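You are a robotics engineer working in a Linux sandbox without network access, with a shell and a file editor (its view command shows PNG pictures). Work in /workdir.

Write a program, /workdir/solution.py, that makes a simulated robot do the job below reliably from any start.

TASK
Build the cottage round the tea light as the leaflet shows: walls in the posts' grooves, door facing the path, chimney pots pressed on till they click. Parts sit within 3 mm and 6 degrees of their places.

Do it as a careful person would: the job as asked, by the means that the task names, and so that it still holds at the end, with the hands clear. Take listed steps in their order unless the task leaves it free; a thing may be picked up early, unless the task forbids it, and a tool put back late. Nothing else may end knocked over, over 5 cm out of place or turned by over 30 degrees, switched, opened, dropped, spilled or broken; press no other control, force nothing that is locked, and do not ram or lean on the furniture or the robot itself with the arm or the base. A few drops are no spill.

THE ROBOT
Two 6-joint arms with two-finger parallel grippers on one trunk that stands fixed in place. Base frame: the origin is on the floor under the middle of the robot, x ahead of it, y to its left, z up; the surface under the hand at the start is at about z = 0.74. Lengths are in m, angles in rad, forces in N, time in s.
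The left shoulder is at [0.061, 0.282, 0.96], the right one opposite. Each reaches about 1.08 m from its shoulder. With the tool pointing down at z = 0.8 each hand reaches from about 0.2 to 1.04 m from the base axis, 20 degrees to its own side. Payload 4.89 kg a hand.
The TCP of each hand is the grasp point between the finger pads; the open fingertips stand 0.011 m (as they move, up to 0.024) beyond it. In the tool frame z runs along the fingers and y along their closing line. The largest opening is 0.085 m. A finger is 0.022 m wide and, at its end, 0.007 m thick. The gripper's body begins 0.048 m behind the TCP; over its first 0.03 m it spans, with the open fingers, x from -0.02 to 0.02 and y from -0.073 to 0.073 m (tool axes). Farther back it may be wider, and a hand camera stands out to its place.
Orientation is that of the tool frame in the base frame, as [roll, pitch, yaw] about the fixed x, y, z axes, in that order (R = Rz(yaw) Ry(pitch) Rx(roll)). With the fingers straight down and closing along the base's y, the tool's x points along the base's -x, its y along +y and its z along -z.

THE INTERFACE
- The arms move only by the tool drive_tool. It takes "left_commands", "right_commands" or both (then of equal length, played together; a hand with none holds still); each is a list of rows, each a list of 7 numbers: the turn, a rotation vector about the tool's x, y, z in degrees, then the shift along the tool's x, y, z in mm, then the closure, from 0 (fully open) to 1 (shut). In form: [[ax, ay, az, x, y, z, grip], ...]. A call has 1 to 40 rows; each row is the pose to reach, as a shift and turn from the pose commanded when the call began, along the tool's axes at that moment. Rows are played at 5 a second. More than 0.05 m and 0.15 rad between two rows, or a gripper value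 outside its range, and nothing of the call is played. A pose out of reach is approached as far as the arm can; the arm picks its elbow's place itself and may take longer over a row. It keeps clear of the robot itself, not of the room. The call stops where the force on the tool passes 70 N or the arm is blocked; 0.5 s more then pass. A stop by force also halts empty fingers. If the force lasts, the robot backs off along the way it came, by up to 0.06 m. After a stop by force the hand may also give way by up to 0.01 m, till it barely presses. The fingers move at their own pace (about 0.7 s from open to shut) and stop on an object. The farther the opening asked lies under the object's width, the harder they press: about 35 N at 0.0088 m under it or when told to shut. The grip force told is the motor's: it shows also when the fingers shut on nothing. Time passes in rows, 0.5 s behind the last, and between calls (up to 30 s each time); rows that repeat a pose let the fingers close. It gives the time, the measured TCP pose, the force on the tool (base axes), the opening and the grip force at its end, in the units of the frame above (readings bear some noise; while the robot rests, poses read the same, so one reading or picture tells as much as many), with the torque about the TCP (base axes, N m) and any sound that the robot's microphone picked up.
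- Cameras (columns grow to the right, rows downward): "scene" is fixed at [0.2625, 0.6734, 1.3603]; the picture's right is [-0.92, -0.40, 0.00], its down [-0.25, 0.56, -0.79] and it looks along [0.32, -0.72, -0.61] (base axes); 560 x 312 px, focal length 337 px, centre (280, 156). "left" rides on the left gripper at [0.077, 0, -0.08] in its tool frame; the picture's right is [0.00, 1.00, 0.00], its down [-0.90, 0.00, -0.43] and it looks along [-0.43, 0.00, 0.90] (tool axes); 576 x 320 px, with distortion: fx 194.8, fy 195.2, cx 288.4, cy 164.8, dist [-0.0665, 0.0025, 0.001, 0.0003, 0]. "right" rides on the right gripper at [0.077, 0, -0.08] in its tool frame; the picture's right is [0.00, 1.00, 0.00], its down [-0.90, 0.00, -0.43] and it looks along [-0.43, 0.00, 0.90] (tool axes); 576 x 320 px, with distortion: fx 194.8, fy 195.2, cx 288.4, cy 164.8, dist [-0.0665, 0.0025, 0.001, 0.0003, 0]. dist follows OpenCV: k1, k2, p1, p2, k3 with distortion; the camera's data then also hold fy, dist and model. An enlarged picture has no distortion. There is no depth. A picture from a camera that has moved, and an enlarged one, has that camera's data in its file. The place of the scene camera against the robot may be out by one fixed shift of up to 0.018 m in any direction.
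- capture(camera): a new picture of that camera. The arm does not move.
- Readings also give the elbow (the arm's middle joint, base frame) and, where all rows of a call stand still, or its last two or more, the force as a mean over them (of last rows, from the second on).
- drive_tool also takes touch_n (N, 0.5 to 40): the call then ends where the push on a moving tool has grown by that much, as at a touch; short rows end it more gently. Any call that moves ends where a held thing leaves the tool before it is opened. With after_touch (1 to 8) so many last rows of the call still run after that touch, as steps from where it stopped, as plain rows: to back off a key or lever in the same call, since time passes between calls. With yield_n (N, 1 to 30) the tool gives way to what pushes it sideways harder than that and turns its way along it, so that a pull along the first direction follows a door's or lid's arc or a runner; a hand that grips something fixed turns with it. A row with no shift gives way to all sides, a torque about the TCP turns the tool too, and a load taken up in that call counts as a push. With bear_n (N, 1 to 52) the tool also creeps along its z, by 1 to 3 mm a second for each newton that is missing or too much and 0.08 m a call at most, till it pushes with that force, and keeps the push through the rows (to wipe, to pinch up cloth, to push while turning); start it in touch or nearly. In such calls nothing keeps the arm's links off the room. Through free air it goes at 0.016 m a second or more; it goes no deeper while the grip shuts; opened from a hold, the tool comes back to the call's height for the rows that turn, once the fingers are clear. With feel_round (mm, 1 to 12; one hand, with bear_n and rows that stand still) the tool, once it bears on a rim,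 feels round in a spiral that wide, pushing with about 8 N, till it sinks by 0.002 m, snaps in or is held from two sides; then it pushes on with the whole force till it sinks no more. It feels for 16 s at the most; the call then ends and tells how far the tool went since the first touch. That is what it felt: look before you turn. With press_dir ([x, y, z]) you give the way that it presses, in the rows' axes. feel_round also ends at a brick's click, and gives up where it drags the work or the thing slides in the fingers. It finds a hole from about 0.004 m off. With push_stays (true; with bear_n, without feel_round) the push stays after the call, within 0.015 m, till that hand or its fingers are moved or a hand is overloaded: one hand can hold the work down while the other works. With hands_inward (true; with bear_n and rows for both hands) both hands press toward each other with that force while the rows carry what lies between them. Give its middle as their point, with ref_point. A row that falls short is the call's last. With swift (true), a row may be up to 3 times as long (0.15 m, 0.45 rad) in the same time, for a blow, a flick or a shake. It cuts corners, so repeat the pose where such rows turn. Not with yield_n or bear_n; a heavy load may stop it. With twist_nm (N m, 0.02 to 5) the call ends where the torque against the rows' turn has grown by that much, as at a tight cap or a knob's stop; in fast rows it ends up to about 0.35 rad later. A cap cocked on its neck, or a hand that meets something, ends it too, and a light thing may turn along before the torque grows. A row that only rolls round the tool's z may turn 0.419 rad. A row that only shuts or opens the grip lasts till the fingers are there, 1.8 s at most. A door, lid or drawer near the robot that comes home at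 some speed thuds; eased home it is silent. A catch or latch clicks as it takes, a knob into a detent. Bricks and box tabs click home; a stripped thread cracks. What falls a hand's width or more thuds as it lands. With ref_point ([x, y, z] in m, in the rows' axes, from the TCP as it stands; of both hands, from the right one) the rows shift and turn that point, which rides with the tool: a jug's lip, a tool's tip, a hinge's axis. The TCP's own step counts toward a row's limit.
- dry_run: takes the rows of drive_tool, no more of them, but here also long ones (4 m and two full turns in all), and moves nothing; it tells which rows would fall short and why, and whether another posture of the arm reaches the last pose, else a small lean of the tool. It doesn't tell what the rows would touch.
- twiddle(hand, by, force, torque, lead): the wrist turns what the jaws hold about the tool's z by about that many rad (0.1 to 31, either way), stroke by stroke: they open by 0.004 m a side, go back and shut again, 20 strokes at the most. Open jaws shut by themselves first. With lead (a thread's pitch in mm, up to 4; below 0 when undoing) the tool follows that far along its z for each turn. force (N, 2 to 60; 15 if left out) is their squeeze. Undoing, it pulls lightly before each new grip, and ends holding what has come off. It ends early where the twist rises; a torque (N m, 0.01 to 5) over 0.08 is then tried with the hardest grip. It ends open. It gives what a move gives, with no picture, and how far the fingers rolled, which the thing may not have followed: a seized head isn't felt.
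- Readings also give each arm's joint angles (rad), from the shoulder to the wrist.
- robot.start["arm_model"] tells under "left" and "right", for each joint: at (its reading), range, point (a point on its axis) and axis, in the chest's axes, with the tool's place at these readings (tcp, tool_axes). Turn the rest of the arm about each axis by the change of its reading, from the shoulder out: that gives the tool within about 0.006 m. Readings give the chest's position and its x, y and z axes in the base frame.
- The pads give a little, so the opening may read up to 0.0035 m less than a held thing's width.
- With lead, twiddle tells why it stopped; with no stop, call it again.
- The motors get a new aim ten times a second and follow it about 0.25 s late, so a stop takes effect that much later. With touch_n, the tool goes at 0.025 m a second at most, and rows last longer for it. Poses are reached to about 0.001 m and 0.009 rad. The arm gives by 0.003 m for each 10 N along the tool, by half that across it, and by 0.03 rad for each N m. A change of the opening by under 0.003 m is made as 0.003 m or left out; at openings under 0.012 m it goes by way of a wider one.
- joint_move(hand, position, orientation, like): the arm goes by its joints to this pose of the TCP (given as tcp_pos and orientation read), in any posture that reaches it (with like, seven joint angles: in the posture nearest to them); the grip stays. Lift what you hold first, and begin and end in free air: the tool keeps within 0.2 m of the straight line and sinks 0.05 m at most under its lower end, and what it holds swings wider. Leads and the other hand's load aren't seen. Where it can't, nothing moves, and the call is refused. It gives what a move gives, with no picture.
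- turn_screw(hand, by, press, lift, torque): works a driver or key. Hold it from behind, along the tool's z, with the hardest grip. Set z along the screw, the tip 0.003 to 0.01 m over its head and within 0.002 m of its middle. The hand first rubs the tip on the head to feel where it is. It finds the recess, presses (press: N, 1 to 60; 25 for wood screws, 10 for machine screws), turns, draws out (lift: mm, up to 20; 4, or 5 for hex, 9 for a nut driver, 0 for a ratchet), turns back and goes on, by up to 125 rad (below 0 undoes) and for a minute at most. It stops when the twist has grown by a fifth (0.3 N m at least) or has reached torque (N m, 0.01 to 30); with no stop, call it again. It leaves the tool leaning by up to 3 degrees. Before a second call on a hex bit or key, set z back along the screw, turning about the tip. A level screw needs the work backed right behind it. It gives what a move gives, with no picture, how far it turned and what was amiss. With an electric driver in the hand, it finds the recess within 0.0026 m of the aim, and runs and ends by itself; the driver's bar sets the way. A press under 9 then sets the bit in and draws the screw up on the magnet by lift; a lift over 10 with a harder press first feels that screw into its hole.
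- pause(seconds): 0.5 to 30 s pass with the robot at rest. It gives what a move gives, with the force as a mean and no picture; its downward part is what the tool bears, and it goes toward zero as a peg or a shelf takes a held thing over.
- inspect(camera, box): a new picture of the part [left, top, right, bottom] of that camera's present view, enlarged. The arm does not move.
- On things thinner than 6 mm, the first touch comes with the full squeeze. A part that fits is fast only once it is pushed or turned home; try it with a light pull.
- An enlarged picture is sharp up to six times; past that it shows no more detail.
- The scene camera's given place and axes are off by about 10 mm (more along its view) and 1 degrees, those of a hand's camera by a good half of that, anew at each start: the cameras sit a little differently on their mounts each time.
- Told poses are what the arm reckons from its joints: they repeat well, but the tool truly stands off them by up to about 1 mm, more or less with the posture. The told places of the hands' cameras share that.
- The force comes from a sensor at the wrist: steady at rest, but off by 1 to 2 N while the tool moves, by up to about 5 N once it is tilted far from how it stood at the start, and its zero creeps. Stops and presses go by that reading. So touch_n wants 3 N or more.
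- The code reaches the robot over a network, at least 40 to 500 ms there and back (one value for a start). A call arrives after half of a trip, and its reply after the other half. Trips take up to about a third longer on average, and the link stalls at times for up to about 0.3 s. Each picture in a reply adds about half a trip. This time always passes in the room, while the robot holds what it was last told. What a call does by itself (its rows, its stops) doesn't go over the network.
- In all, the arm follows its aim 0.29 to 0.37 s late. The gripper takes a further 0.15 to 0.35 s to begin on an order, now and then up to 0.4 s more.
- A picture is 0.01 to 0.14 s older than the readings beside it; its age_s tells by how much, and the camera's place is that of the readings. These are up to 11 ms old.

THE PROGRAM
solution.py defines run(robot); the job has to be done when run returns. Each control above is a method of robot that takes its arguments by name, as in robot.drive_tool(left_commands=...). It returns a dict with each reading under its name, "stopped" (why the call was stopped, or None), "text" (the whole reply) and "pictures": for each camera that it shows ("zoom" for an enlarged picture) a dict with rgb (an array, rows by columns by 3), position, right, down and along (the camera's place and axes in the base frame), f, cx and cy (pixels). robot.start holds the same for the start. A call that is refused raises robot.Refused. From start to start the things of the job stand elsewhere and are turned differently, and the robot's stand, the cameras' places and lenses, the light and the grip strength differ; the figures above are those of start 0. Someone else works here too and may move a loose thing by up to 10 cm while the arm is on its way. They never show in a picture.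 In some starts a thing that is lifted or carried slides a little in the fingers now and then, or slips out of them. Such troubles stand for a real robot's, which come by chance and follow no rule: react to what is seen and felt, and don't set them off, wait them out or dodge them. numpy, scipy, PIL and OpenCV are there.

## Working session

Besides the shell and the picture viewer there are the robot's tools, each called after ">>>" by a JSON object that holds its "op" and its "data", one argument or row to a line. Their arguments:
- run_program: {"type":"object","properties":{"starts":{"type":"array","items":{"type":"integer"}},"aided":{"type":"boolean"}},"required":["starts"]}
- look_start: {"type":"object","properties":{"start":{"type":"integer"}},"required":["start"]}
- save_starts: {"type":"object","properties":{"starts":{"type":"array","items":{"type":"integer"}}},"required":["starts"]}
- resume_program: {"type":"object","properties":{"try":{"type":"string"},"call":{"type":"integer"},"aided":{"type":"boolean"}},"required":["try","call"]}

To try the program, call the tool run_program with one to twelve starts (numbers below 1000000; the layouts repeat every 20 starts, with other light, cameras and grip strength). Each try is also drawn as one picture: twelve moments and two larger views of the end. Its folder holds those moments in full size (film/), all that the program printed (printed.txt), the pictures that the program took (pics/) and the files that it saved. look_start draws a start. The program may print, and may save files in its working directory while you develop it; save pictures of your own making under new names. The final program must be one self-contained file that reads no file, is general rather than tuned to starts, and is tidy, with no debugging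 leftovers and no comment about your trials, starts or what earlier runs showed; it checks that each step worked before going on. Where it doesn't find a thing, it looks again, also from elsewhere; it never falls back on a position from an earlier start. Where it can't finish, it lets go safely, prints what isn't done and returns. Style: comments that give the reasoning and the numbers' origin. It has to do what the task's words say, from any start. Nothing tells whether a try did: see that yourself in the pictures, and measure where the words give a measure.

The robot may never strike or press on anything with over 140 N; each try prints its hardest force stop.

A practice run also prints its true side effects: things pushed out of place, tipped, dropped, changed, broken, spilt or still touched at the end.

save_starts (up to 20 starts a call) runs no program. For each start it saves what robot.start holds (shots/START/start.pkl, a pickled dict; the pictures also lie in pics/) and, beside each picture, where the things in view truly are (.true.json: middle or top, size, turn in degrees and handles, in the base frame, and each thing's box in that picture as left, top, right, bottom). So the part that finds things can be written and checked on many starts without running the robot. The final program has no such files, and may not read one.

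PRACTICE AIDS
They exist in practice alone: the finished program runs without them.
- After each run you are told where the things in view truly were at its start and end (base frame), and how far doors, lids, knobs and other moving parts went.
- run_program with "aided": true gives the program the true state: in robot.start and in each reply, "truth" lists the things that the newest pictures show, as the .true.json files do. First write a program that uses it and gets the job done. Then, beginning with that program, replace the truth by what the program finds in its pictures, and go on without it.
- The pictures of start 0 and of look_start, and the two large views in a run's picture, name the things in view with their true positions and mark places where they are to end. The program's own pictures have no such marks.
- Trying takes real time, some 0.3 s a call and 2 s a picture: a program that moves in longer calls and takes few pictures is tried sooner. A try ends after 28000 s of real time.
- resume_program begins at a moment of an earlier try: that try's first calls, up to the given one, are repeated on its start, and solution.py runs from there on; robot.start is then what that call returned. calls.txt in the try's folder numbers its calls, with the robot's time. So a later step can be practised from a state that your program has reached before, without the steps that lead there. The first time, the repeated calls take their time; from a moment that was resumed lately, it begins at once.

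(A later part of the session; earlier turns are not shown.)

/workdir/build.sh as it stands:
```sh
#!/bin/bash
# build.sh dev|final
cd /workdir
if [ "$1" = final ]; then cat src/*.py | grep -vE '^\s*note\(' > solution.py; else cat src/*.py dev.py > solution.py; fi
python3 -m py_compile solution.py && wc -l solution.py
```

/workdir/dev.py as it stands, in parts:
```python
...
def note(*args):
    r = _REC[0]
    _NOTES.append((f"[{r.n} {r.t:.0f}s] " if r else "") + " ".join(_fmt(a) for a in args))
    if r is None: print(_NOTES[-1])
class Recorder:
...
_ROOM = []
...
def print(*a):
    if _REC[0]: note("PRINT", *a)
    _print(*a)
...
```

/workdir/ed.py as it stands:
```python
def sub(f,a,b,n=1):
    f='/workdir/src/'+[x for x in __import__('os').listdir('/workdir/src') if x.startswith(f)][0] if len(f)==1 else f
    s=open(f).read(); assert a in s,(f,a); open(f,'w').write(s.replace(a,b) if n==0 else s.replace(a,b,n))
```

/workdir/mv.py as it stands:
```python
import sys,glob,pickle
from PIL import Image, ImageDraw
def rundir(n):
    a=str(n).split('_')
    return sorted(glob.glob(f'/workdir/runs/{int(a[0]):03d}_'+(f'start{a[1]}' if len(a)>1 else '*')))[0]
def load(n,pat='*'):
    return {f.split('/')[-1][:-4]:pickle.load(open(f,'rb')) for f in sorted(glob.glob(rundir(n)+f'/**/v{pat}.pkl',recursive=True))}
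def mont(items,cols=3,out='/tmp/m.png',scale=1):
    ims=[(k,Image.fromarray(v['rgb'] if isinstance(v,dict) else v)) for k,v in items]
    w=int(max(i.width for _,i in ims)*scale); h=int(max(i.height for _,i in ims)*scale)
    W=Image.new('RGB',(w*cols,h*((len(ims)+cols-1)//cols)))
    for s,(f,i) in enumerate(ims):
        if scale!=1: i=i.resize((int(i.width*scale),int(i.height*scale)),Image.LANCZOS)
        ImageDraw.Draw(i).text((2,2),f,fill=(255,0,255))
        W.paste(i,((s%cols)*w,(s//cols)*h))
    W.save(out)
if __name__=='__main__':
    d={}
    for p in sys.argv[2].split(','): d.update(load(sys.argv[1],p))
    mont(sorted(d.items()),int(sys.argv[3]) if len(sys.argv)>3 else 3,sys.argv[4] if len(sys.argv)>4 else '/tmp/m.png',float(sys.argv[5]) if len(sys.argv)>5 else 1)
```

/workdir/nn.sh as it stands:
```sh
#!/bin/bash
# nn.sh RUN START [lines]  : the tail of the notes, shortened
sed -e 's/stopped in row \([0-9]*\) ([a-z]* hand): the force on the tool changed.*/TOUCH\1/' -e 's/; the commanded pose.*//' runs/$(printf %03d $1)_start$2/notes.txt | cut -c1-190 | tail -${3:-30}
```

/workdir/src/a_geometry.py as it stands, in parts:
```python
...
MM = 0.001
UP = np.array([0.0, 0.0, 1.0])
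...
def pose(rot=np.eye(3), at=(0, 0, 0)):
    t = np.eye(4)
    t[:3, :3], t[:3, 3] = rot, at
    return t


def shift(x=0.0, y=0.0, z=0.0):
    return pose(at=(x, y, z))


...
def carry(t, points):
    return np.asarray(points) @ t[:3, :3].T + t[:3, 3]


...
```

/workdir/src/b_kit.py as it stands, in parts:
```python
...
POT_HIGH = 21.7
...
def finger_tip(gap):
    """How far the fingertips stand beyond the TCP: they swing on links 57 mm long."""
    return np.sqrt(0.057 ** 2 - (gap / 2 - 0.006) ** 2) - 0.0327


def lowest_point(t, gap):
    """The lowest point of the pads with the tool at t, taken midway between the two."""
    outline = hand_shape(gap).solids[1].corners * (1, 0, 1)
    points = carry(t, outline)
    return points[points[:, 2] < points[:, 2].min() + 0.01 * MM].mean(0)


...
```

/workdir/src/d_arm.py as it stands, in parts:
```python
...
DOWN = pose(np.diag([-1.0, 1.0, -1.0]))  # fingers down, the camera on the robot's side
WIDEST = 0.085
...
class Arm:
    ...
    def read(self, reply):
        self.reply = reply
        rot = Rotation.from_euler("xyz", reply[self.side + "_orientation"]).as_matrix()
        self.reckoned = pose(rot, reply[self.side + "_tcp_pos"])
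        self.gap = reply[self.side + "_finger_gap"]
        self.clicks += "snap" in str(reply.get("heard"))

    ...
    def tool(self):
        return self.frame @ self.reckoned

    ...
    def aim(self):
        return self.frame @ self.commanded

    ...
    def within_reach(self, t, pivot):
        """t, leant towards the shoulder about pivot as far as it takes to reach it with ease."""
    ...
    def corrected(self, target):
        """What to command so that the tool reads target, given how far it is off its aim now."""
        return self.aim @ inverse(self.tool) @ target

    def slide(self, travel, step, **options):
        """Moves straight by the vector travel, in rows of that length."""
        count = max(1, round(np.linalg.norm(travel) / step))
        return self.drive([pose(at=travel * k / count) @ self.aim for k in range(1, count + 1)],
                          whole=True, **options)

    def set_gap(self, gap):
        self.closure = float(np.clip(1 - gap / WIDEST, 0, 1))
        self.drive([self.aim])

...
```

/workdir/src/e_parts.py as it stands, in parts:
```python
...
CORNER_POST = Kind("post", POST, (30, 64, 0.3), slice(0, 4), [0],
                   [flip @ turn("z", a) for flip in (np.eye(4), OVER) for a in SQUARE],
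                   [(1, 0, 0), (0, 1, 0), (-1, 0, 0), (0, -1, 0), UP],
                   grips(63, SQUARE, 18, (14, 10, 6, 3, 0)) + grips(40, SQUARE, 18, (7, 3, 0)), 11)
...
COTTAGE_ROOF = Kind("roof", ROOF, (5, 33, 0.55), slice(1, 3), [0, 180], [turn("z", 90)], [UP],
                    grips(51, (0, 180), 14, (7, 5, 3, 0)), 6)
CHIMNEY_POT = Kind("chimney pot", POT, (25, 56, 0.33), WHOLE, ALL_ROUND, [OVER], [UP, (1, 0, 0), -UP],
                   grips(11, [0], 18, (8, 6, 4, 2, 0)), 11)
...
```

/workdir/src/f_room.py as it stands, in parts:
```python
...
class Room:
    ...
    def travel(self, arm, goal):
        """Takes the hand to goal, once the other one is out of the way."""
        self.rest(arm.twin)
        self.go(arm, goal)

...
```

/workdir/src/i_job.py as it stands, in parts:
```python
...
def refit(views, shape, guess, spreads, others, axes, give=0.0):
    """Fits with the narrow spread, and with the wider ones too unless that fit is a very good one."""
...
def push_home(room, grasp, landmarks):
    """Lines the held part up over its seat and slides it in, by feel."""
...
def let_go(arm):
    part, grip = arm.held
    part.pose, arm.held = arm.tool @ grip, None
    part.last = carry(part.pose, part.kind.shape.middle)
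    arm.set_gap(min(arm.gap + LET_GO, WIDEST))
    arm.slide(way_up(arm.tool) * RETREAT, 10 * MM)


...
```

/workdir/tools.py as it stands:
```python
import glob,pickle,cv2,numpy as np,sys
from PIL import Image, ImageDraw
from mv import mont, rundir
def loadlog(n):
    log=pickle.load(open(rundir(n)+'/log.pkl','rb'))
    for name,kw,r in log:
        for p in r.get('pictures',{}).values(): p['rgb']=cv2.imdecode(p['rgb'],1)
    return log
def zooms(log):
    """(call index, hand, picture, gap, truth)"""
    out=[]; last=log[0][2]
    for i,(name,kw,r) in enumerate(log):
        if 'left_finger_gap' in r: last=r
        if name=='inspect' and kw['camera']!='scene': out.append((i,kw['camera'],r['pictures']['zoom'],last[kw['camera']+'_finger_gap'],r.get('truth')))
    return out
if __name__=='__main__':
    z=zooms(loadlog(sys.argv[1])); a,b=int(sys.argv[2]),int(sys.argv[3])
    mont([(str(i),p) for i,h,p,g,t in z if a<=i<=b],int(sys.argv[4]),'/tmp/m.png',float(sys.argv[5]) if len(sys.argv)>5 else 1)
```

```bash
cd /workdir && grep -n -B6 -A6 "slipped" runs/013_start8/notes.txt | cut -c1-200 | sed -e 's/stopped in row \([0-9]*\) ([a-z]* hand): the force on the tool changed.*/TOUCH\1/'; grep -B6 -A6 "slipped" runs/013_start7/notes.txt | cut -c1-200
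```

```text
144-[256 497s] anchor [1.11, 0.31, 1.32]m 0.74
145-[256 497s] anchor [-0.67, -3.27, 1.28]m 0.80
146-[256 497s] sits door wall [0.2, -0.2, -0.4]m [-0.07, -0.4, -0.23] 0.97
147-[256 497s] grasp roof left 0.42 36.0m 0.0m [-0.0, -0.0, -62.08] [0.0, 0.0, -0.0]m
148-[259 504s] last look roof [0.19, -0.64, -0.17, -1.81, -0.63, -1.6]m 0.89
149-[262 511s] gripped 14.0m 14.0m [-0.48, -0.01, -0.35]m [-0.6, -0.3, 0.9]
150:[263 513s] PRINT the roof slipped out of the fingers; trying again
151-[269 522s] study roof <[-65.9, 304.8, 185.0] yaw -146.6 tilt 7.2> 0.60 [1, -4]
152-[271 529s] study roof <[42.0, 306.4, -9.7] yaw 118.0 tilt 0.3> 0.87 [124, -12]
153-[271 529s] grasp roof left 1.12 36.0m 0.0m [0.0, 0.0, 118.03] [0.0, 0.0, 0.0]
154-[274 538s] last look roof [-0.56, 0.1, 0.24, 0.94, -0.66, -0.75]m 0.89
155-[277 544s] gripped 14.0m 14.0m [0.77, -0.44, 0.55]m [-0.4, 0.3, 1.0]
156:[279 549s] PRINT the roof slipped out of the fingers; trying again
157-[285 558s] study roof <[31.3, 252.7, 10.4] yaw -86.0 tilt 169.4> 0.61 [9, -10]
158-[287 566s] study roof <[38.3, 245.4, -3.4] yaw 93.9 tilt 6.3> 0.84 [114, 6]
159-[287 566s] grasp roof left 0.83 36.0m 0.0m [-4.61, -5.22, -86.0] [0.0, 0.0, -0.0]m
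160-[291 579s] last look roof [-0.4, 0.02, 0.0, -5.43, 0.97, 0.4]m 0.92
161-[294 586s] gripped 14.0m 14.0m [-0.32, 0.16, 0.12]m [-0.1, -0.4, 0.3]
162-[298 594s] anchor [0.47, -0.42, -0.27]m 0.89
--
206-[374 734s] anchor [1.16, 0.07, 0.07]m 0.76
207-[374 734s] anchor [1.6, -0.94, -0.58]m 0.75
208-[374 734s] sits chimney pot [-0.25, -0.08, 1.12]m [-0.2, 0.17, 0.0] 0.76
209-[374 734s] grasp fir tree right 0.63 50.0m 0.0m [1.55, -13.94, 12.63] [1.83, -13.92, 14.93]
210-[377 742s] last look fir tree [0.63, 0.25, -0.05, -0.88, 2.58, 0.0]m 0.87
211-[380 750s] gripped 28.0m 28.0m [-0.13, 0.34, -0.56]m [-0.4, -0.5, 0.1]
212:[382 755s] PRINT the fir tree slipped out of the fingers; trying again
213-[388 764s] study fir tree <[36.1, -168.7, 0.9] yaw -126.6 tilt 105.0> 0.84 [57, -4]
214-[388 764s] PRINT the fir tree lies where the hands can't take it; trying again
215-[388 764s] PRINT the fir tree lies where the hands can't take it; trying again
216-[388 764s] PRINT the fir tree lies where the hands can't take it; trying again
217-[388 764s] PRINT the fir tree lies where the hands can't take it; trying again
218-[388 764s] PRINT the fir tree lies where the hands can't take it; trying again
[139 240s] anchor [-0.0, -0.66, -0.09]m 0.85
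[139 240s] anchor [1.57, -1.41, -0.38]m 0.91
[139 240s] sits post [0.17, 0.23, -0.58]m [-0.02, 0.03, -0.43] 0.86
[139 240s] grasp post right 0.64 40.0m 0.0m [0.0, 0.0, -0.1] [0.0, 0.0, 90.0]
[142 245s] last look post [0.64, -0.26, 0.15, 0.43, 3.48, -0.32]m 0.90
[145 250s] gripped 17.9m 18.0m [-0.91, 0.1, -0.39]m [0.4, -2.4, 0.6]
[147 255s] PRINT the post slipped out of the fingers; trying again
[153 263s] study post <[-55.7, -93.4, 40.7] yaw 96.5 tilt 172.6> 0.61 [12, 7]
[155 271s] study post <[-58.6, -96.8, -5.8] yaw -46.2 tilt 0.4> 0.86 [99, 92]
[157 279s] study post <[-58.6, -96.8, -5.6] yaw -46.2 tilt 0.4> 0.82 [122, 116]
[161 297s] study post <[-58.5, -96.8, -5.2] yaw -46.4 tilt 0.3> 0.80 [180, 175]
[161 297s] grasp post right 0.28 40.0m 0.0m [-0.0, 0.0, -46.46] [0.0, 0.0, 0.0]
[164 313s] last look post [0.01, -0.29, -0.34, 3.51, 4.55, 1.35]m 0.91
```

```bash
cd /workdir && grep -n HEARD runs/013_start*/notes.txt | cut -c1-150; for s in 4 8 9; do grep -E "on pot|press|sink -3|grasp chim" runs/013_start$s/notes.txt | tail -22| cut -c1-130; echo; done
```

```text
runs/013_start4/notes.txt:172:[294 458s] HEARD snap
runs/013_start4/notes.txt:189:[321 496s] HEARD snap
runs/013_start8/notes.txt:186:[338 672s] HEARD snap
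runs/013_start8/notes.txt:204:[369 729s] HEARD snap
runs/013_start9/notes.txt:177:[327 539s] HEARD snap
runs/013_start9/notes.txt:195:[359 587s] HEARD snap
[70 128s] sink -3.0m 0.9m [-0.3, -0.5, 1.3] [0.08, -0.07, 0.03] stopped in row 4 (right hand): the force on the tool changed by as
[89 156s] sink -3.0m -0.5m [-0.6, 0.0, 4.9] [-0.11, 0.05, 0.02] None
[108 184s] sink -3.0m -0.3m [-0.8, -0.4, 4.7] [-0.01, 0.06, 0.02] None
[130 216s] sink -3.0m -0.3m [-0.2, 0.1, 0.8] [0.0, -0.02, 0.0] stopped in row 6 (right hand): the force on the tool changed by as 
[151 244s] sink -3.0m 0.3m [-0.4, -0.8, 1.3] [-0.07, -0.08, 0.03] stopped in row 7 (right hand): the force on the tool changed by 
[175 282s] sink -3.0m 0.1m [-0.4, 0.2, 1.4] [0.05, -0.02, 0.0] stopped in row 7 (left hand): the force on the tool changed by as m
[199 317s] sink -3.0m 0.4m [0.1, -0.2, 1.2] [0.04, -0.04, 0.01] stopped in row 7 (left hand): the force on the tool changed by as 
[223 352s] sink -3.0m -0.1m [-0.1, -0.4, 1.1] [0.03, 0.0, 0.0] stopped in row 7 (left hand): the force on the tool changed by as m
[244 384s] sink -3.0m -0.3m [-0.0, -0.8, 0.7] [0.06, -0.04, 0.0] stopped in row 7 (left hand): the force on the tool changed by as
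[262 410s] sink -3.0m -0.3m [-0.0, -0.1, 0.5] [0.02, 0.01, 0.01] stopped in row 5 (left hand): the force on the tool changed by as
[266 413s] grasp chimney pot right 0.97 40.0m 0.0m [-0.0, -0.0, 14.99] [0.0, 0.0, 15.12]
[286 446s] sink -3.0m 1.0m [-0.7, -0.1, 0.9] [0.01, -0.08, 0.01] stopped in row 7 (right hand): the force on the tool changed by a
[292 455s] on pot [0.58, 0.17, 2.75]m [-0.6, 0.1, 1.5]
[293 457s] press [0.78, 0.37, 2.45]m [-0.8, 0.1, 8.3] None
[294 458s] press [0.75, 0.51, 1.13]m [-0.4, -0.6, 14.1] snap
[299 462s] grasp chimney pot right 0.98 40.0m 0.0m [0.0, 0.0, -9.75]m [0.0, 0.0, 15.12]
[313 484s] sink -3.0m 1.9m [-0.6, 0.0, 1.4] [0.01, -0.11, 0.02] stopped in row 7 (right hand): the force on the tool changed by as
[319 493s] on pot [0.09, -0.52, 2.67]m [-0.4, -0.7, 2.1]
[320 494s] press [0.38, -0.29, 2.39]m [-1.7, -1.1, 8.8] None
[321 496s] press [-12.37, -3.87, 1.29]m [-2.4, -1.9, 14.6] snap
[344 528s] sink -3.0m -0.4m [1.2, -0.2, 1.1] [0.04, 0.0, 0.03] stopped in row 7 (right hand): the force on the tool changed by as 

[94 196s] sink -3.0m -0.3m [-0.7, -1.7, 0.5] [0.09, -0.05, 0.05] stopped in row 8 (right hand): the force on the tool changed by a
[116 236s] sink -3.0m -0.4m [-0.3, 0.1, 0.5] [-0.01, -0.08, -0.01] stopped in row 5 (right hand): the force on the tool changed by
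[138 276s] sink -3.0m -0.1m [-0.3, -0.2, 0.4] [0.06, -0.05, 0.01] stopped in row 8 (right hand): the force on the tool changed by 
[158 312s] sink -3.0m 1.5m [0.1, 0.2, 0.1] [-0.02, 0.0, 0.0] stopped in row 7 (right hand): the force on the tool changed by as mu
[184 362s] sink -3.0m -0.8m [-0.1, 0.2, 1.6] [0.05, -0.04, 0.01] stopped in row 8 (left hand): the force on the tool changed by as
[205 403s] sink -3.0m -0.4m [-0.7, -0.4, 1.2] [0.05, -0.11, 0.0] stopped in row 7 (left hand): the force on the tool changed by as
[229 449s] sink -3.0m 0.3m [-0.1, 0.0, 1.5] [0.01, 0.0, 0.01] stopped in row 7 (left hand): the force on the tool changed by as mu
[252 494s] sink -3.0m 0.0m [0.1, -0.1, 1.4] [-0.07, 0.0, 0.02] stopped in row 8 (left hand): the force on the tool changed by as m
[304 606s] sink -3.0m -0.1m [-0.2, -0.2, 1.3] [0.04, -0.07, 0.0] stopped in row 4 (left hand): the force on the tool changed by as
[308 610s] grasp chimney pot right 1.81 40.0m 0.0m [1.83, -13.92, 14.92] [1.84, -13.92, 15.0]
[328 653s] sink -3.0m 0.1m [-0.7, -0.6, 2.6] [-0.02, -0.06, 0.0] stopped in row 7 (right hand): the force on the tool changed by a
[334 664s] on pot [-1.05, 0.36, 4.17]m [0.2, -0.7, 1.1]
[335 666s] press [-1.3, 0.27, 3.77]m [0.0, -0.4, 5.5] None
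[336 668s] press [-1.71, 0.52, 2.96]m [-0.4, -0.6, 12.8] None
[337 670s] press [-1.39, 0.83, 2.76]m [-0.5, -1.2, 19.3] None
[338 672s] press [-1.34, 0.57, 1.86]m [-0.4, -1.2, 23.4] snap
[343 677s] grasp chimney pot right 1.43 40.0m 0.0m [-0.0, -0.0, 89.99] [0.0, 0.0, 60.07]
[360 712s] sink -3.0m 2.0m [-0.6, -0.0, 1.0] [0.01, -0.11, -0.02] stopped in row 6 (right hand): the force on the tool changed by 
[366 723s] on pot [0.05, 0.07, 3.02]m [0.2, -0.1, 1.3]
[367 725s] press [0.19, 0.24, 2.72]m [-0.4, -0.2, 7.5] None
[368 727s] press [0.12, 0.66, 2.71]m [-0.6, -0.4, 14.6] None
[369 729s] press [0.36, 0.23, 1.61]m [-2.2, -1.1, 20.1] snap

[71 132s] sink -3.0m 1.7m [0.1, 0.5, 0.3] [-0.06, 0.0, 0.0] stopped in row 5 (right hand): the force on the tool changed by as muc
[90 162s] sink -3.0m -0.7m [-1.1, 0.2, 4.5] [-0.09, -0.04, 0.01] None
[112 194s] sink -3.0m -0.6m [-0.2, 0.1, 1.4] [-0.04, -0.06, 0.02] stopped in row 6 (right hand): the force on the tool changed by 
[133 225s] sink -3.0m -0.6m [-0.7, -0.0, 4.4] [-0.07, 0.04, 0.01] None
[155 257s] sink -3.0m 0.6m [-0.0, 0.1, 1.0] [-0.05, -0.06, 0.01] stopped in row 7 (right hand): the force on the tool changed by a
[181 298s] sink -3.0m -0.5m [-0.3, 0.6, 4.5] [0.02, 0.05, 0.03] None
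[203 333s] sink -3.0m 0.2m [0.2, 0.2, 0.0] [-0.04, 0.09, -0.02] stopped in row 7 (left hand): the force on the tool changed by as 
[227 370s] sink -3.0m 0.6m [-0.3, 0.1, 0.7] [-0.04, -0.03, 0.02] stopped in row 7 (left hand): the force on the tool changed by as
[275 458s] sink -3.0m -0.3m [-0.5, 0.2, 0.8] [-0.07, -0.08, 0.02] stopped in row 7 (left hand): the force on the tool changed by a
[295 487s] sink -3.0m 0.5m [-0.5, 0.3, -0.2] [-0.05, -0.02, 0.01] stopped in row 5 (left hand): the force on the tool changed by a
[299 490s] grasp chimney pot right 9.11 40.0m 0.0m [-0.58, -53.0, -1.17] [19.36, 33.51, -57.85]
[319 527s] sink -3.0m 2.7m [0.9, -2.4, 1.9] [0.11, 0.04, -0.01] stopped in row 7 (right hand): the force on the tool changed by as
[325 536s] on pot [-0.43, 0.93, 4.4]m [1.0, -3.2, 3.7]
[326 538s] press [-0.41, 0.89, 3.91]m [2.0, -2.9, 11.4] None
[327 539s] press [-0.16, 0.58, 2.82]m [1.4, -3.4, 17.6] snap
[332 543s] grasp chimney pot right 0.98 40.0m 0.0m [-0.0, -0.0, 0.34] [0.0, 0.0, -0.03]
[350 573s] sink -3.0m 1.3m [-0.7, -0.3, 1.9] [-0.01, -0.09, 0.02] stopped in row 7 (right hand): the force on the tool changed by 
[356 582s] on pot [0.02, -0.79, 2.71]m [-0.2, -0.3, 2.4]
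[357 584s] press [0.3, -0.65, 2.43]m [-1.7, -0.7, 9.2] None
[358 585s] press [0.52, -0.25, 1.86]m [-1.8, -1.6, 16.3] None
[359 587s] press [0.36, -0.25, 1.08]m [-2.8, -2.3, 22.2] snap
[382 619s] sink -3.0m -0.8m [1.3, 0.2, 2.1] [-0.04, 0.1, -0.03] stopped in row 7 (right hand): the force on the tool changed by as
```

View /workdir/runs/013_start7/film.png

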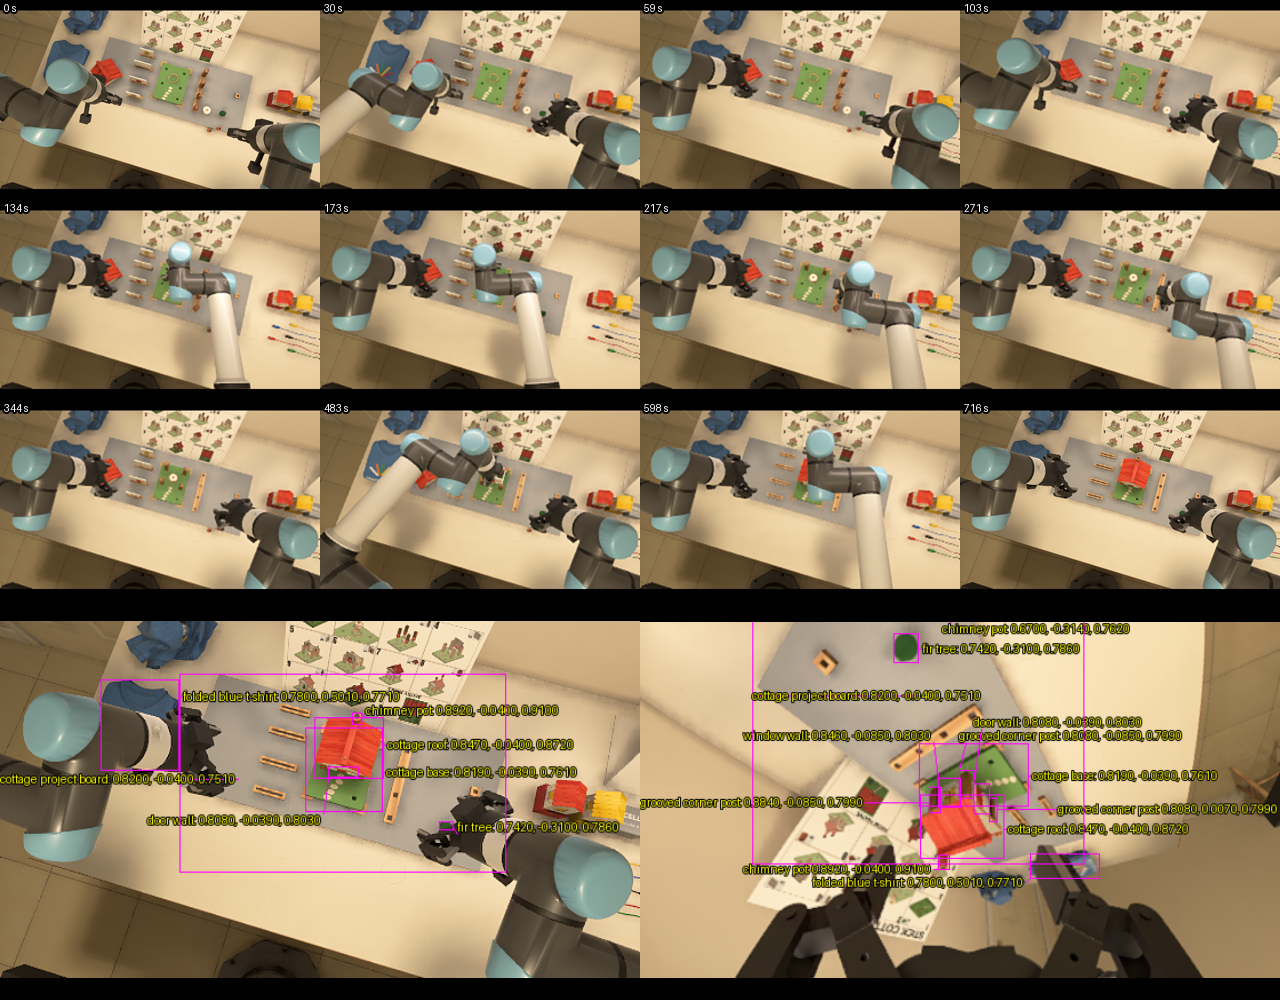

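```bash
cd /workdir && cat off.py | head -50; cat > tr.py <<'E'
"""tr.py RUN_START name-substring first last : truth entries by call"""
import sys,pickle
from mv import rundir
log=pickle.load(open(rundir(sys.argv[1])+'/log.pkl','rb'))
prev=None
for i in range(int(sys.argv[3]),min(len(log),int(sys.argv[4])+1)):
    n,kw,r=log[i]
    row=[{k:v for k,v in t.items() if k not in('box','boxes','size')} for t in (r.get('truth') or []) if any(s in t['name'] for s in sys.argv[2].split(','))] if isinstance(r.get('truth'),list) else r.get('truth')
    if row!=prev and row: print(i,n,row)
    prev=row
E
python3 tr.py 13_7 pot,roof 305 345 | cut -c1-900 | head -20
```

```text
"""offline helpers: loads src/*.py into this namespace"""
import glob,sys,time,pickle
for f in sorted(glob.glob('/workdir/src/*.py')): exec(compile(open(f).read(),f,'exec'))
from tools import loadlog,zooms
from mv import mont,load
np.set_printoptions(suppress=True,precision=3,linewidth=160)
class FakeArm:
    def __init__(s,start,side):
        tool=pose(Rotation.from_euler('xyz',start[side+'_orientation']).as_matrix(),start[side+'_tcp_pos'])
        s.told_mount=inverse(tool)@camera_pose(start['pictures'][side]); s.mount=s.told_mount.copy(); s.frame=np.eye(4); s.grey=np.ones(3); s.side=side
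def overlay(view,items,scale=2,crop=None,wires=()):
    im=cv2.resize(view.rgb.astype(np.uint8),None,fx=scale,fy=scale,interpolation=cv2.INTER_CUBIC); allp=[]
    for shape,t in wires:
        for so in shape.solids:
            h=ConvexHull(so.corners); P=carry(inverse(view.camera)@t,so.corners)
            for f,(simp,nb) in enumerate(zip(h.simplices,h.neighbors)):
                for k in range(3):
                    if abs(h.equations[f,:3]@h.equations[nb[k],:3])<0.99:
                        a,b=P[np.delete(simp,k)]
                        if min(a[2],b[2])>0.01: cv2.line(im,*[tuple(np.round((view.pixels(q)+0.5)*scale-0.5).astype(int).tolist()) for q in (a,b)],(0,0,255),1)
    for shape,t in items:
        e=Edges(view,shape,inverse(view.camera)@t,[],0.0); allp.append(e.pixels)
        for p in e.pixels: 
            q=np.round((p+0.5)*scale-0.5).astype(int); im[q[1],q[0]]=(0,255,255); im[q[1]+1,q[0]]=(0,0,255)
    if crop:
        allp=np.vstack(allp); c=((allp.min(0)+allp.max(0))/2*scale).astype(int) if len(allp) else np.array(im.shape[1::-1])//2
        x0=int(np.clip(c[0]-crop[0]//2,0,max(0,im.shape[1]-crop[0]))); y0=int(np.clip(c[1]-crop[1]//2,0,max(0,im.shape[0]-crop[1])))
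        im=im[y0:y0+crop[1],x0:x0+crop[0]]
    return im
DATA=['8_2','9_25','9_46','9_70','9_91','9_113','9_157']
def ready(run):
    """views (work frame), arms, truth things with 'at' in mm in the true B frame"""
    log=loadlog(run); z=zooms(log); arms={h:FakeArm(log[0][2],h) for h in('left','right')}
    views=[View(p,arms[h],g) for i,h,p,g,t in z]
    seen={}
    for i,h,p,g,t in z:
        for q in t or []: seen[(q['name'],tuple(q['centre']))]=q
    post=sorted([t['centre'] for t in seen.values() if 'post' in t['name']])[0]; B=np.array([post[0]+0.09,post[1]+0.14,0.766])
    for t in seen.values(): t['at']=(np.array(t['centre'])-B)*1000
    import os; c=f'/tmp/cal_{run}.pkl'
    if os.path.exists(c):
        for h,d in pickle.load(open(c,'rb')).items(): arms[h].__dict__.update(d)
    else:
        arms['right'].frame=inverse(spot_base(views[0],0.74)); calibrate(views[1:5])
        arms['left'].frame=arms['right'].frame; calibrate(views[-8:-4])
        pickle.dump({h:a.__dict__ for h,a in arms.items()},open(c,'wb'))
    return views,arms,list(seen.values())
def replayed(run):
    """{call: View} of a full run, with the arms calibrated as in that run; arms; log"""
    import os
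305 drive_tool [{'name': 'cottage roof', 'centre': [0.846, -0.039, 0.872], 'yaw': 90.0, 'tilt': 0, 'foot_top_z': [0.835, 0.908]}, {'name': 'chimney pot', 'centre': [0.651, -0.273, 0.751], 'yaw': -7.0, 'tilt': 0, 'foot_top_z': [0.74, 0.762]}, {'name': 'chimney pot', 'centre': [0.67, -0.314, 0.762], 'yaw': 140.0, 'tilt': 0, 'foot_top_z': [0.751, 0.773]}]
306 drive_tool [{'name': 'cottage roof', 'centre': [0.846, -0.039, 0.872], 'yaw': 90.0, 'tilt': 0, 'foot_top_z': [0.835, 0.908]}, {'name': 'chimney pot', 'centre': [0.65, -0.273, 0.776], 'yaw': -7.0, 'tilt': 0, 'foot_top_z': [0.765, 0.787]}, {'name': 'chimney pot', 'centre': [0.67, -0.314, 0.762], 'yaw': 140.0, 'tilt': 0, 'foot_top_z': [0.751, 0.773]}]
307 drive_tool [{'name': 'cottage roof', 'centre': [0.846, -0.039, 0.872], 'yaw': 90.0, 'tilt': 0, 'foot_top_z': [0.835, 0.908]}, {'name': 'chimney pot', 'centre': [0.889, -0.038, 0.93], 'yaw': 8.0, 'tilt': 0, 'foot_top_z': [0.919, 0.942]}, {'name': 'chimney pot', 'centre': [0.67, -0.314, 0.762], 'yaw': 140.0, 'tilt': 0, 'foot_top_z': [0.751, 0.773]}]
308 inspect [{'name': 'cottage roof', 'centre': [0.846, -0.039, 0.872], 'yaw': 90.0, 'tilt': 0, 'foot_top_z': [0.835, 0.908]}, {'name': 'chimney pot', 'centre': [0.889, -0.038, 0.93], 'yaw': 8.0, 'tilt': 0, 'foot_top_z': [0.919, 0.941]}, {'name': 'chimney pot', 'centre': [0.67, -0.314, 0.762], 'yaw': 140.0, 'tilt': 0, 'foot_top_z': [0.751, 0.773]}]
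310 drive_tool [{'name': 'cottage roof', 'centre': [0.846, -0.039, 0.872], 'yaw': 90.0, 'tilt': 0, 'foot_top_z': [0.835, 0.908]}, {'name': 'chimney pot', 'centre': [0.889, -0.039, 0.923], 'yaw': 8.0, 'tilt': 0, 'foot_top_z': [0.912, 0.934]}, {'name': 'chimney pot', 'centre': [0.67, -0.314, 0.762], 'yaw': 140.0, 'tilt': 0, 'foot_top_z': [0.751, 0.773]}]
311 drive_tool [{'name': 'cottage roof', 'centre': [0.846, -0.039, 0.872], 'yaw': 90.0, 'tilt': 0, 'foot_top_z': [0.835, 0.908]}, {'name': 'chimney pot', 'centre': [0.889, -0.039, 0.917], 'yaw': 8.0, 'tilt': 0, 'foot_top_z': [0.906, 0.928]}, {'name': 'chimney pot', 'centre': [0.67, -0.314, 0.762], 'yaw': 140.0, 'tilt': 0, 'foot_top_z': [0.751, 0.773]}]
312 drive_tool [{'name': 'cottage roof', 'centre': [0.846, -0.039, 0.872], 'yaw': 90.0, 'tilt': 0, 'foot_top_z': [0.835, 0.908]}, {'name': 'chimney pot', 'centre': [0.889, -0.039, 0.914], 'yaw': 8.0, 'tilt': 0, 'foot_top_z': [0.903, 0.925]}, {'name': 'chimney pot', 'centre': [0.67, -0.314, 0.762], 'yaw': 140.0, 'tilt': 0, 'foot_top_z': [0.751, 0.773]}]
313 drive_tool [{'name': 'cottage roof', 'centre': [0.845, -0.04, 0.871], 'yaw': 90.0, 'tilt': 0, 'foot_top_z': [0.835, 0.908]}, {'name': 'chimney pot', 'centre': [0.889, -0.04, 0.91], 'yaw': 8.0, 'tilt': 0, 'foot_top_z': [0.899, 0.922]}, {'name': 'chimney pot', 'centre': [0.67, -0.314, 0.762], 'yaw': 140.0, 'tilt': 0, 'foot_top_z': [0.751, 0.773]}]
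314 drive_tool [{'name': 'cottage roof', 'centre': [0.845, -0.04, 0.871], 'yaw': 90.0, 'tilt': 0, 'foot_top_z': [0.835, 0.908]}, {'name': 'chimney pot', 'centre': [0.889, -0.04, 0.91], 'yaw': 8.0, 'tilt': 0, 'foot_top_z': [0.899, 0.921]}, {'name': 'chimney pot', 'centre': [0.67, -0.314, 0.762], 'yaw': 140.0, 'tilt': 0, 'foot_top_z': [0.751, 0.773]}]
319 drive_tool [{'name': 'cottage roof', 'centre': [0.845, -0.04, 0.871], 'yaw': 90.0, 'tilt': 0, 'foot_top_z': [0.835, 0.908]}, {'name': 'chimney pot', 'centre': [0.889, -0.04, 0.911], 'yaw': 8.0, 'tilt': 3, 'foot_top_z': [0.899, 0.922]}, {'name': 'chimney pot', 'centre': [0.67, -0.314, 0.762], 'yaw': 140.0, 'tilt': 0, 'foot_top_z': [0.751, 0.773]}]
320 drive_tool [{'name': 'cottage roof', 'centre': [0.846, -0.04, 0.872], 'yaw': 90.0, 'tilt': 0, 'foot_top_z': [0.835, 0.908]}, {'name': 'chimney pot', 'centre': [0.889, -0.04, 0.91], 'yaw': 8.0, 'tilt': 5, 'foot_top_z': [0.898, 0.922]}, {'name': 'chimney pot', 'centre': [0.67, -0.314, 0.762], 'yaw': 140.0, 'tilt': 0, 'foot_top_z': [0.751, 0.773]}]
321 drive_tool [{'name': 'cottage roof', 'centre': [0.846, -0.04, 0.872], 'yaw': 90.0, 'tilt': 0, 'foot_top_z': [0.835, 0.909]}, {'name': 'chimney pot', 'centre': [0.889, -0.04, 0.91], 'yaw': 8.0, 'tilt': 7, 'foot_top_z': [0.898, 0.922]}, {'name': 'chimney pot', 'centre': [0.67, -0.314, 0.762], 'yaw': 140.0, 'tilt': 0, 'foot_top_z': [0.751, 0.773]}]
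322 drive_tool [{'name': 'cottage roof', 'centre': [0.846, -0.04, 0.872], 'yaw': 90.0, 'tilt': 0, 'foot_top_z': [0.835, 0.908]}, {'name': 'chimney pot', 'centre': [0.889, -0.039, 0.91], 'yaw': 8.0, 'tilt': 7, 'foot_top_z': [0.897, 0.922]}, {'name': 'chimney pot', 'centre': [0.67, -0.314, 0.762], 'yaw': 140.0, 'tilt': 0, 'foot_top_z': [0.751, 0.773]}]
323 drive_tool [{'name': 'cottage roof', 'centre': [0.846, -0.04, 0.872], 'yaw': 90.0, 'tilt': 0, 'foot_top_z': [0.835, 0.908]}, {'name': 'chimney pot', 'centre': [0.889, -0.039, 0.91], 'yaw': 8.0, 'tilt': 6, 'foot_top_z': [0.897, 0.922]}, {'name': 'chimney pot', 'centre': [0.67, -0.314, 0.762], 'yaw': 140.0, 'tilt': 0, 'foot_top_z': [0.751, 0.773]}]
324 drive_tool [{'name': 'cottage roof', 'centre': [0.846, -0.04, 0.872], 'yaw': 90.0, 'tilt': 0, 'foot_top_z': [0.835, 0.908]}, {'name': 'chimney pot', 'centre': [0.89, -0.04, 0.91], 'yaw': 8.0, 'tilt': 6, 'foot_top_z': [0.897, 0.922]}, {'name': 'chimney pot', 'centre': [0.67, -0.314, 0.762], 'yaw': 140.0, 'tilt': 0, 'foot_top_z': [0.751, 0.773]}]
325 drive_tool [{'name': 'cottage roof', 'centre': [0.846, -0.04, 0.871], 'yaw': 90.0, 'tilt': 0, 'foot_top_z': [0.835, 0.908]}, {'name': 'chimney pot', 'centre': [0.889, -0.039, 0.91], 'yaw': 8.0, 'tilt': 6, 'foot_top_z': [0.897, 0.922]}, {'name': 'chimney pot', 'centre': [0.67, -0.314, 0.762], 'yaw': 140.0, 'tilt': 0, 'foot_top_z': [0.751, 0.773]}]
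326 drive_tool [{'name': 'cottage roof', 'centre': [0.846, -0.04, 0.871], 'yaw': 90.0, 'tilt': 0, 'foot_top_z': [0.835, 0.908]}, {'name': 'chimney pot', 'centre': [0.89, -0.04, 0.91], 'yaw': 7.0, 'tilt': 0, 'foot_top_z': [0.899, 0.921]}, {'name': 'chimney pot', 'centre': [0.67, -0.314, 0.762], 'yaw': 140.0, 'tilt': 0, 'foot_top_z': [0.751, 0.773]}]
327 drive_tool [{'name': 'cottage roof', 'centre': [0.846, -0.04, 0.872], 'yaw': 90.0, 'tilt': 0, 'foot_top_z': [0.835, 0.908]}, {'name': 'chimney pot', 'centre': [0.891, -0.04, 0.91], 'yaw': 7.0, 'tilt': 0, 'foot_top_z': [0.899, 0.922]}, {'name': 'chimney pot', 'centre': [0.67, -0.314, 0.762], 'yaw': 140.0, 'tilt': 0, 'foot_top_z': [0.751, 0.773]}]
328 drive_tool [{'name': 'cottage roof', 'centre': [0.849, -0.04, 0.873], 'yaw': 90.0, 'tilt': 1, 'foot_top_z': [0.835, 0.911]}, {'name': 'chimney pot', 'centre': [0.893, -0.039, 0.91], 'yaw': 7.0, 'tilt': 6, 'foot_top_z': [0.898, 0.923]}, {'name': 'chimney pot', 'centre': [0.67, -0.314, 0.762], 'yaw': 140.0, 'tilt': 0, 'foot_top_z': [0.751, 0.773]}]
329 drive_tool [{'name': 'cottage roof', 'centre': [0.849, -0.04, 0.873], 'yaw': 90.0, 'tilt': 2, 'foot_top_z': [0.834, 0.911]}, {'name': 'chimney pot', 'centre': [0.893, -0.039, 0.91], 'yaw': 7.0, 'tilt': 7, 'foot_top_z': [0.898, 0.923]}, {'name': 'chimney pot', 'centre': [0.67, -0.314, 0.762], 'yaw': 140.0, 'tilt': 0, 'foot_top_z': [0.751, 0.773]}]
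```

```bash
cd /workdir && cat > slips.py <<'E'
import sys,glob,pickle,numpy as np
for d in sorted(glob.glob(f'/workdir/runs/{int(sys.argv[1]):03d}_*')):
    log=pickle.load(open(d+'/log.pkl','rb'))
    for i,(n,kw,r) in enumerate(log):
        if 'left the tool' in str(r.get('stopped')):
            side='left' if 'left_commands' in kw else 'right'
            rows=kw[side+'_commands']
            print(d[-12:],i,len(rows),'t',log[i-2][2].get('t'),log[i-1][2].get('t'),r['t'],r['stopped'][:60],log[i-1][2].get(side+'_tcp_pos'),r[side+'_tcp_pos'],r[side+'_finger_gap'],log[i-1][2].get(side+'_finger_force'),r.get('heard'))
E
python3 slips.py 11; python3 slips.py 13; python3 tr.py 13_8 roof 260 282 | cut -c1-200;  python3 tr.py 13_8 tree 378 390 | cut -c1-200; ./nn.sh 13 9 200 | grep -B12 -A14 "does not seem"
```

```text
s/011_start4 86 18 t 136.6 138.3 140.4 stopped in row 8 (right hand): the held thing left the tool; [0.7034, -0.1793, 0.8614] [0.6947, -0.1081, 0.8817] 0.0 42.6 None
s/013_start7 147 16 t 250.2 252.1 254.9 stopped in row 10 (right hand): the held thing left the tool [0.7314, -0.1784, 0.86] [0.7779, -0.1118, 0.8711] 0.0 32.7 None
s/013_start8 263 5 t 508.9 510.8 512.8 stopped in row 5 (left hand): the held thing left the tool;  [0.7627, 0.3667, 0.8254] [0.7625, 0.3667, 0.8498] 0.0 22.9 None
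s/013_start8 279 20 t 544.2 546.3 549.3 stopped in row 6 (left hand): the held thing left the tool;  [0.7618, 0.3664, 0.8503] [0.7558, 0.2601, 0.9022] 0.0 22.9 None
s/013_start8 382 11 t 750.1 752.2 755.3 stopped in row 5 (right hand): the held thing left the tool; [0.8245, -0.146, 0.8137] [0.691, -0.0659, 0.8441] 0.0 22.8 None
260 drive_tool [{'name': 'cottage roof', 'centre': [0.762, 0.367, 0.787], 'yaw': 28.0, 'tilt': 0, 'foot_top_z': [0.751, 0.824]}]
262 drive_tool [{'name': 'cottage roof', 'centre': [0.762, 0.367, 0.788], 'yaw': 28.0, 'tilt': 0, 'foot_top_z': [0.751, 0.824]}]
263 drive_tool [{'name': 'cottage roof', 'centre': [0.761, 0.367, 0.787], 'yaw': 28.0, 'tilt': 0, 'foot_top_z': [0.751, 0.824]}]
278 drive_tool [{'name': 'cottage roof', 'centre': [0.761, 0.367, 0.813], 'yaw': 28.0, 'tilt': 0, 'foot_top_z': [0.776, 0.849]}]
279 drive_tool [{'name': 'cottage roof', 'centre': [0.757, 0.309, 0.793], 'yaw': 4.0, 'tilt': 7, 'foot_top_z': [0.751, 0.836]}]
378 drive_tool [{'name': 'fir tree', 'centre': [0.828, -0.148, 0.786], 'yaw': 39.0, 'tilt': 0, 'foot_top_z': [0.751, 0.821]}]
380 drive_tool [{'name': 'fir tree', 'centre': [0.828, -0.146, 0.786], 'yaw': 39.0, 'tilt': 0, 'foot_top_z': [0.751, 0.821]}]
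381 drive_tool [{'name': 'fir tree', 'centre': [0.828, -0.146, 0.811], 'yaw': 39.0, 'tilt': 0, 'foot_top_z': [0.776, 0.846]}]
382 drive_tool [{'name': 'fir tree', 'centre': [0.731, -0.11, 0.762], 'yaw': 109.0, 'tilt': 107, 'foot_top_z': [0.733, 0.792]}]
[212 344s] last look window wall [0.22, 0.01, -0.12, -0.91, 14.94, -0.42]m 0.69
[215 349s] gripped 3.9m 4.0m [0.3, 0.06, 0.3]m [0.4, 0.3, 0.1]
[219 355s] anchor [0.54, 0.26, 0.67]m 0.72
[219 355s] anchor [-0.71, -1.32, 0.75]m 0.76
[219 355s] in hand [-0.61, 0.2, 7.49]m [-0.02, 0.59, 0.08] 0.68 [0.19, 0.05, 0.27]m
[224 362s] lined up [0.0, -0.0, 0.08] [0.3, -0.5, 0.02]
[225 364s] sink 71.0m 70.9m [0.0, 0.3, 0.4] [-0.07, 0.02, 0.02] None
[226 368s] sink 4.0m 4.1m [-0.4, 0.1, 0.4] [-0.02, -0.05, 0.01] None
[227 370s] sink -3.0m 0.6m [-0.3, 0.1, 0.7] [-0.04, -0.03, 0.02] TOUCH7
[231 374s] anchor [0.2, 0.4, 0.51]m 0.88
[231 374s] anchor [-0.22, -0.72, 0.13]m 0.75
[231 374s] sits window wall [1.56, 2.61, -0.27]m [2.37, -0.11, 0.1] 0.89
[231 374s] PRINT the window wall does not seem to sit in its place; trying again
[245 394s] study window wall <[157.9, 1.5, -339.8] yaw 108.0 tilt 0.0> 0.0m [0, 0]
[247 399s] study window wall <[4.8, 28.7, -90.0] yaw 168.0 tilt 0.0> 0.0m [0, 0]
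[253 407s] study window wall <[25.5, 45.4, -0.1] yaw -0.3 tilt 0.4> 0.86 [64, 47]
[256 417s] study window wall <[25.7, 45.4, -0.1] yaw -0.4 tilt 0.3> 0.86 [97, 58]
[259 430s] post <[64.6, 46.1, 0.0] yaw -179.8 tilt 0.0> 0.78
[259 430s] post <[64.3, -46.1, 0.0] yaw 89.8 tilt 0.0> 0.68
[259 430s] post <[-12.1, 46.7, 0.0] yaw -90.0 tilt 0.0> 0.89
[259 430s] post <[-12.3, -46.0, 0.0] yaw -0.4 tilt 0.0> 0.88
[259 430s] grasp door wall left 0.39 26.0m 0.0m [0.08, -0.08, -89.97] [-0.0, -0.0, -90.17]
[262 435s] last look door wall [0.39, 0.16, 0.41, -2.42, 7.17, -1.16]m 0.71
[265 440s] gripped 3.9m 4.0m [-0.36, -0.24, -0.1]m [-0.3, 0.1, 0.0]
[269 445s] anchor [0.68, 0.37, 0.19]m 0.75
[269 445s] anchor [-0.24, -1.15, 0.35]m 0.77
[269 445s] in hand [-1.11, 0.02, 0.95]m [0.25, 0.13, 0.08] 0.73 [0.16, 0.04, 0.22]m
```

```bash
cd /workdir && cat ed.py && python3 - <<'E'
from ed import sub
sub('i','''        # A pot stops 2 mm short, where its catch begins.
''','''        # A pot stops 2 mm short, where its catch begins.
''')
sub('i','''def press_on(room, arm, part):
    """Presses a pot that stands on its stud home with the shut fingertips; True if it clicks.

    The catch takes some 20 N, which is about what the pads' grip on the pot can pass on.
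    """
    top, clicks = carry(part.pose, (0, 0, POT_HIGH * MM)), arm.clicks
    arm.set_gap(0.0)
    down = arm.within_reach(pose(arm.aim[:3, :3], top + UP * 0.05), top)
    over = pose(at=top + UP * 9 * MM - lowest_point(down, 0.0)) @ down
    room.travel(arm, over)
    arm.drive([arm.corrected(over)] * 2)
    for force in (32, 45):
        arm.slide(-UP * 12 * MM, 2 * MM, touch_n=5)
        note("on pot", lowest_point(arm.tool, 0.0) - top, arm.force)
        # The arm gives about 2 N for each millimetre.
        while arm.clicks == clicks and arm.force[2] < force and lowest_point(arm.tool, 0.0)[2] > top[2] - 4 * MM:
            if arm.slide(-UP * 4 * MM, 1 * MM):
                break
            note("press", lowest_point(arm.tool, 0.0) - top, arm.force, arm.reply.get("heard"))
        arm.slide(UP * (over[2, 3] - arm.aim[2, 3]), 5 * MM)
        if arm.clicks > clicks:
            break
''','''def press(arm):
    """Pushes straight down till a click is heard, then eases off. The catch takes some 20 N."""
    clicks, start, z = arm.clicks, arm.aim, arm.tool[2, 3]
    # The arm gives about 2 N for each millimetre; if the hand sinks 5 mm, it is sliding off.
    while arm.clicks == clicks and arm.force[2] < 36 and arm.tool[2, 3] > z - 5 * MM:
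        if arm.slide(-UP * 4 * MM, 1 * MM):
            break
        note("press", arm.tool[:3, 3] - start[:3, 3], arm.force, arm.reply.get("heard"))
    arm.slide(UP * (arm.tool[2, 3] - arm.aim[2, 3]), 2 * MM)


def press_on(room, arm, part):
    """Presses a pot that stands on its stud home with the shut fingertips; True if it clicks."""
    top, clicks = carry(part.pose, (0, 0, POT_HIGH * MM)), arm.clicks
    arm.set_gap(0.0)
    down = arm.within_reach(pose(DOWN[:3, :3], top + UP * 0.05), top)
    # Flat fingertips keep the pot straight; leaning ones have to meet it with their very edge.
    edge = np.sign(np.round(-down[2, 0], 2)) * 11 * MM
    over = pose(down[:3, :3], top + UP * 10 * MM) @ shift(-edge, 0, -finger_tip(0.0))
    room.travel(arm, over)
    arm.drive([arm.corrected(over)] * 2)
    arm.slide(-UP * 14 * MM, 2 * MM, touch_n=5)
    note("on pot", arm.tool[:3, 3] - over[:3, 3], arm.force)
    press(arm)
''')
sub('i','''    push_home(room, grasp, landmarks)
    let_go(grasp.arm)
''','''    push_home(room, grasp, landmarks)
    if part.kind is CHIMNEY_POT:
        press(grasp.arm)  # the pads keep it straight, but a weak grip may let it slide
    let_go(grasp.arm)
''')
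sub('i','''    seen = refit(views, shape, seat, [(d, d, 1.5 * d, d, d, 0 if part.kind.round else 2) for d in (1, 2)],
''','''    seen = refit(views, shape, seat, [(d, d, 1.5 * d, d, d, 0 if part.kind.round else 2) for d in (0.4, 1, 2)],
''')
E
cat >> dev.py <<'E'

# ---- injected drops
DROPS = {}   # kind name -> probability of a drop per part
try:
    exec(open('/workdir/drops.cfg').read())
except OSError:
    pass
if DROPS:
    _plain = Recorder.__getattr__
    _pick = pick
    _PEND = [None]
    _RNG = []
    def pick(room, part, grasp):
        if not _RNG: _RNG.append(np.random.default_rng(int(room.robot.start['pictures']['left']['rgb'].sum())))
        _PEND[0] = None
        if not hasattr(part, 'dropped'):
            part.dropped = True
            if _RNG[0].random() < DROPS.get(part.kind.name, 0): _PEND[0] = int(_RNG[0].integers(3, 17))
        _pick(room, part, grasp)
    def _getattr(s, name):
        call = _plain(s, name)
        if name != 'drive_tool': return call
        def drive(**kw):
            arm = next((a for a in _ROOM[0].arms if a.held and a.side + '_commands' in kw), None)
            if arm is None or _PEND[0] is None: return call(**kw)
            key = arm.side + '_commands'; rows = kw[key]
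            if 'touch_n' in kw: _PEND[0] = None; return call(**kw)
            k = _PEND[0]
            if k >= len(rows):
                _PEND[0] = k - len(rows) if len(rows) == 5 else None
                if len(rows) == 5: return call(**kw)
                k = int(_RNG[0].integers(0, max(1, len(rows) - 3)))
            _PEND[0] = None
            wide = float(np.clip(1 - (arm.gap + 0.008) / WIDEST, 0, 1))
            rows = [list(r) for r in (rows + [rows[-1]] * 4)[:k + 4]]
            for r in rows[k:]: r[6] = wide
            note('INJECTED DROP', arm.held[0].kind.name, k)
            r = dict(call(**{key: rows}))
            r['stopped'] = 'injected: the held thing left the tool'
            s.log[-1][2]['stopped'] = r['stopped']
            arm.closure = wide
            return r
        return drive
    Recorder.__getattr__ = _getattr
    _put = put
    def put(room, part, seat, landmarks):
        try:
            _put(room, part, seat, landmarks)
        except Trouble as t:
            print('GIVEN UP', t)
            if part.kind is CORNER_POST or part.kind is COTTAGE_ROOF: raise
E
echo 'DROPS={}' > drops.cfg; ./build.sh dev
```

```text
def sub(f,a,b,n=1):
    f='/workdir/src/'+[x for x in __import__('os').listdir('/workdir/src') if x.startswith(f)][0] if len(f)==1 else f
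    s=open(f).read(); assert a in s,(f,a); open(f,'w').write(s.replace(a,b) if n==0 else s.replace(a,b,n))
2101 solution.py
```

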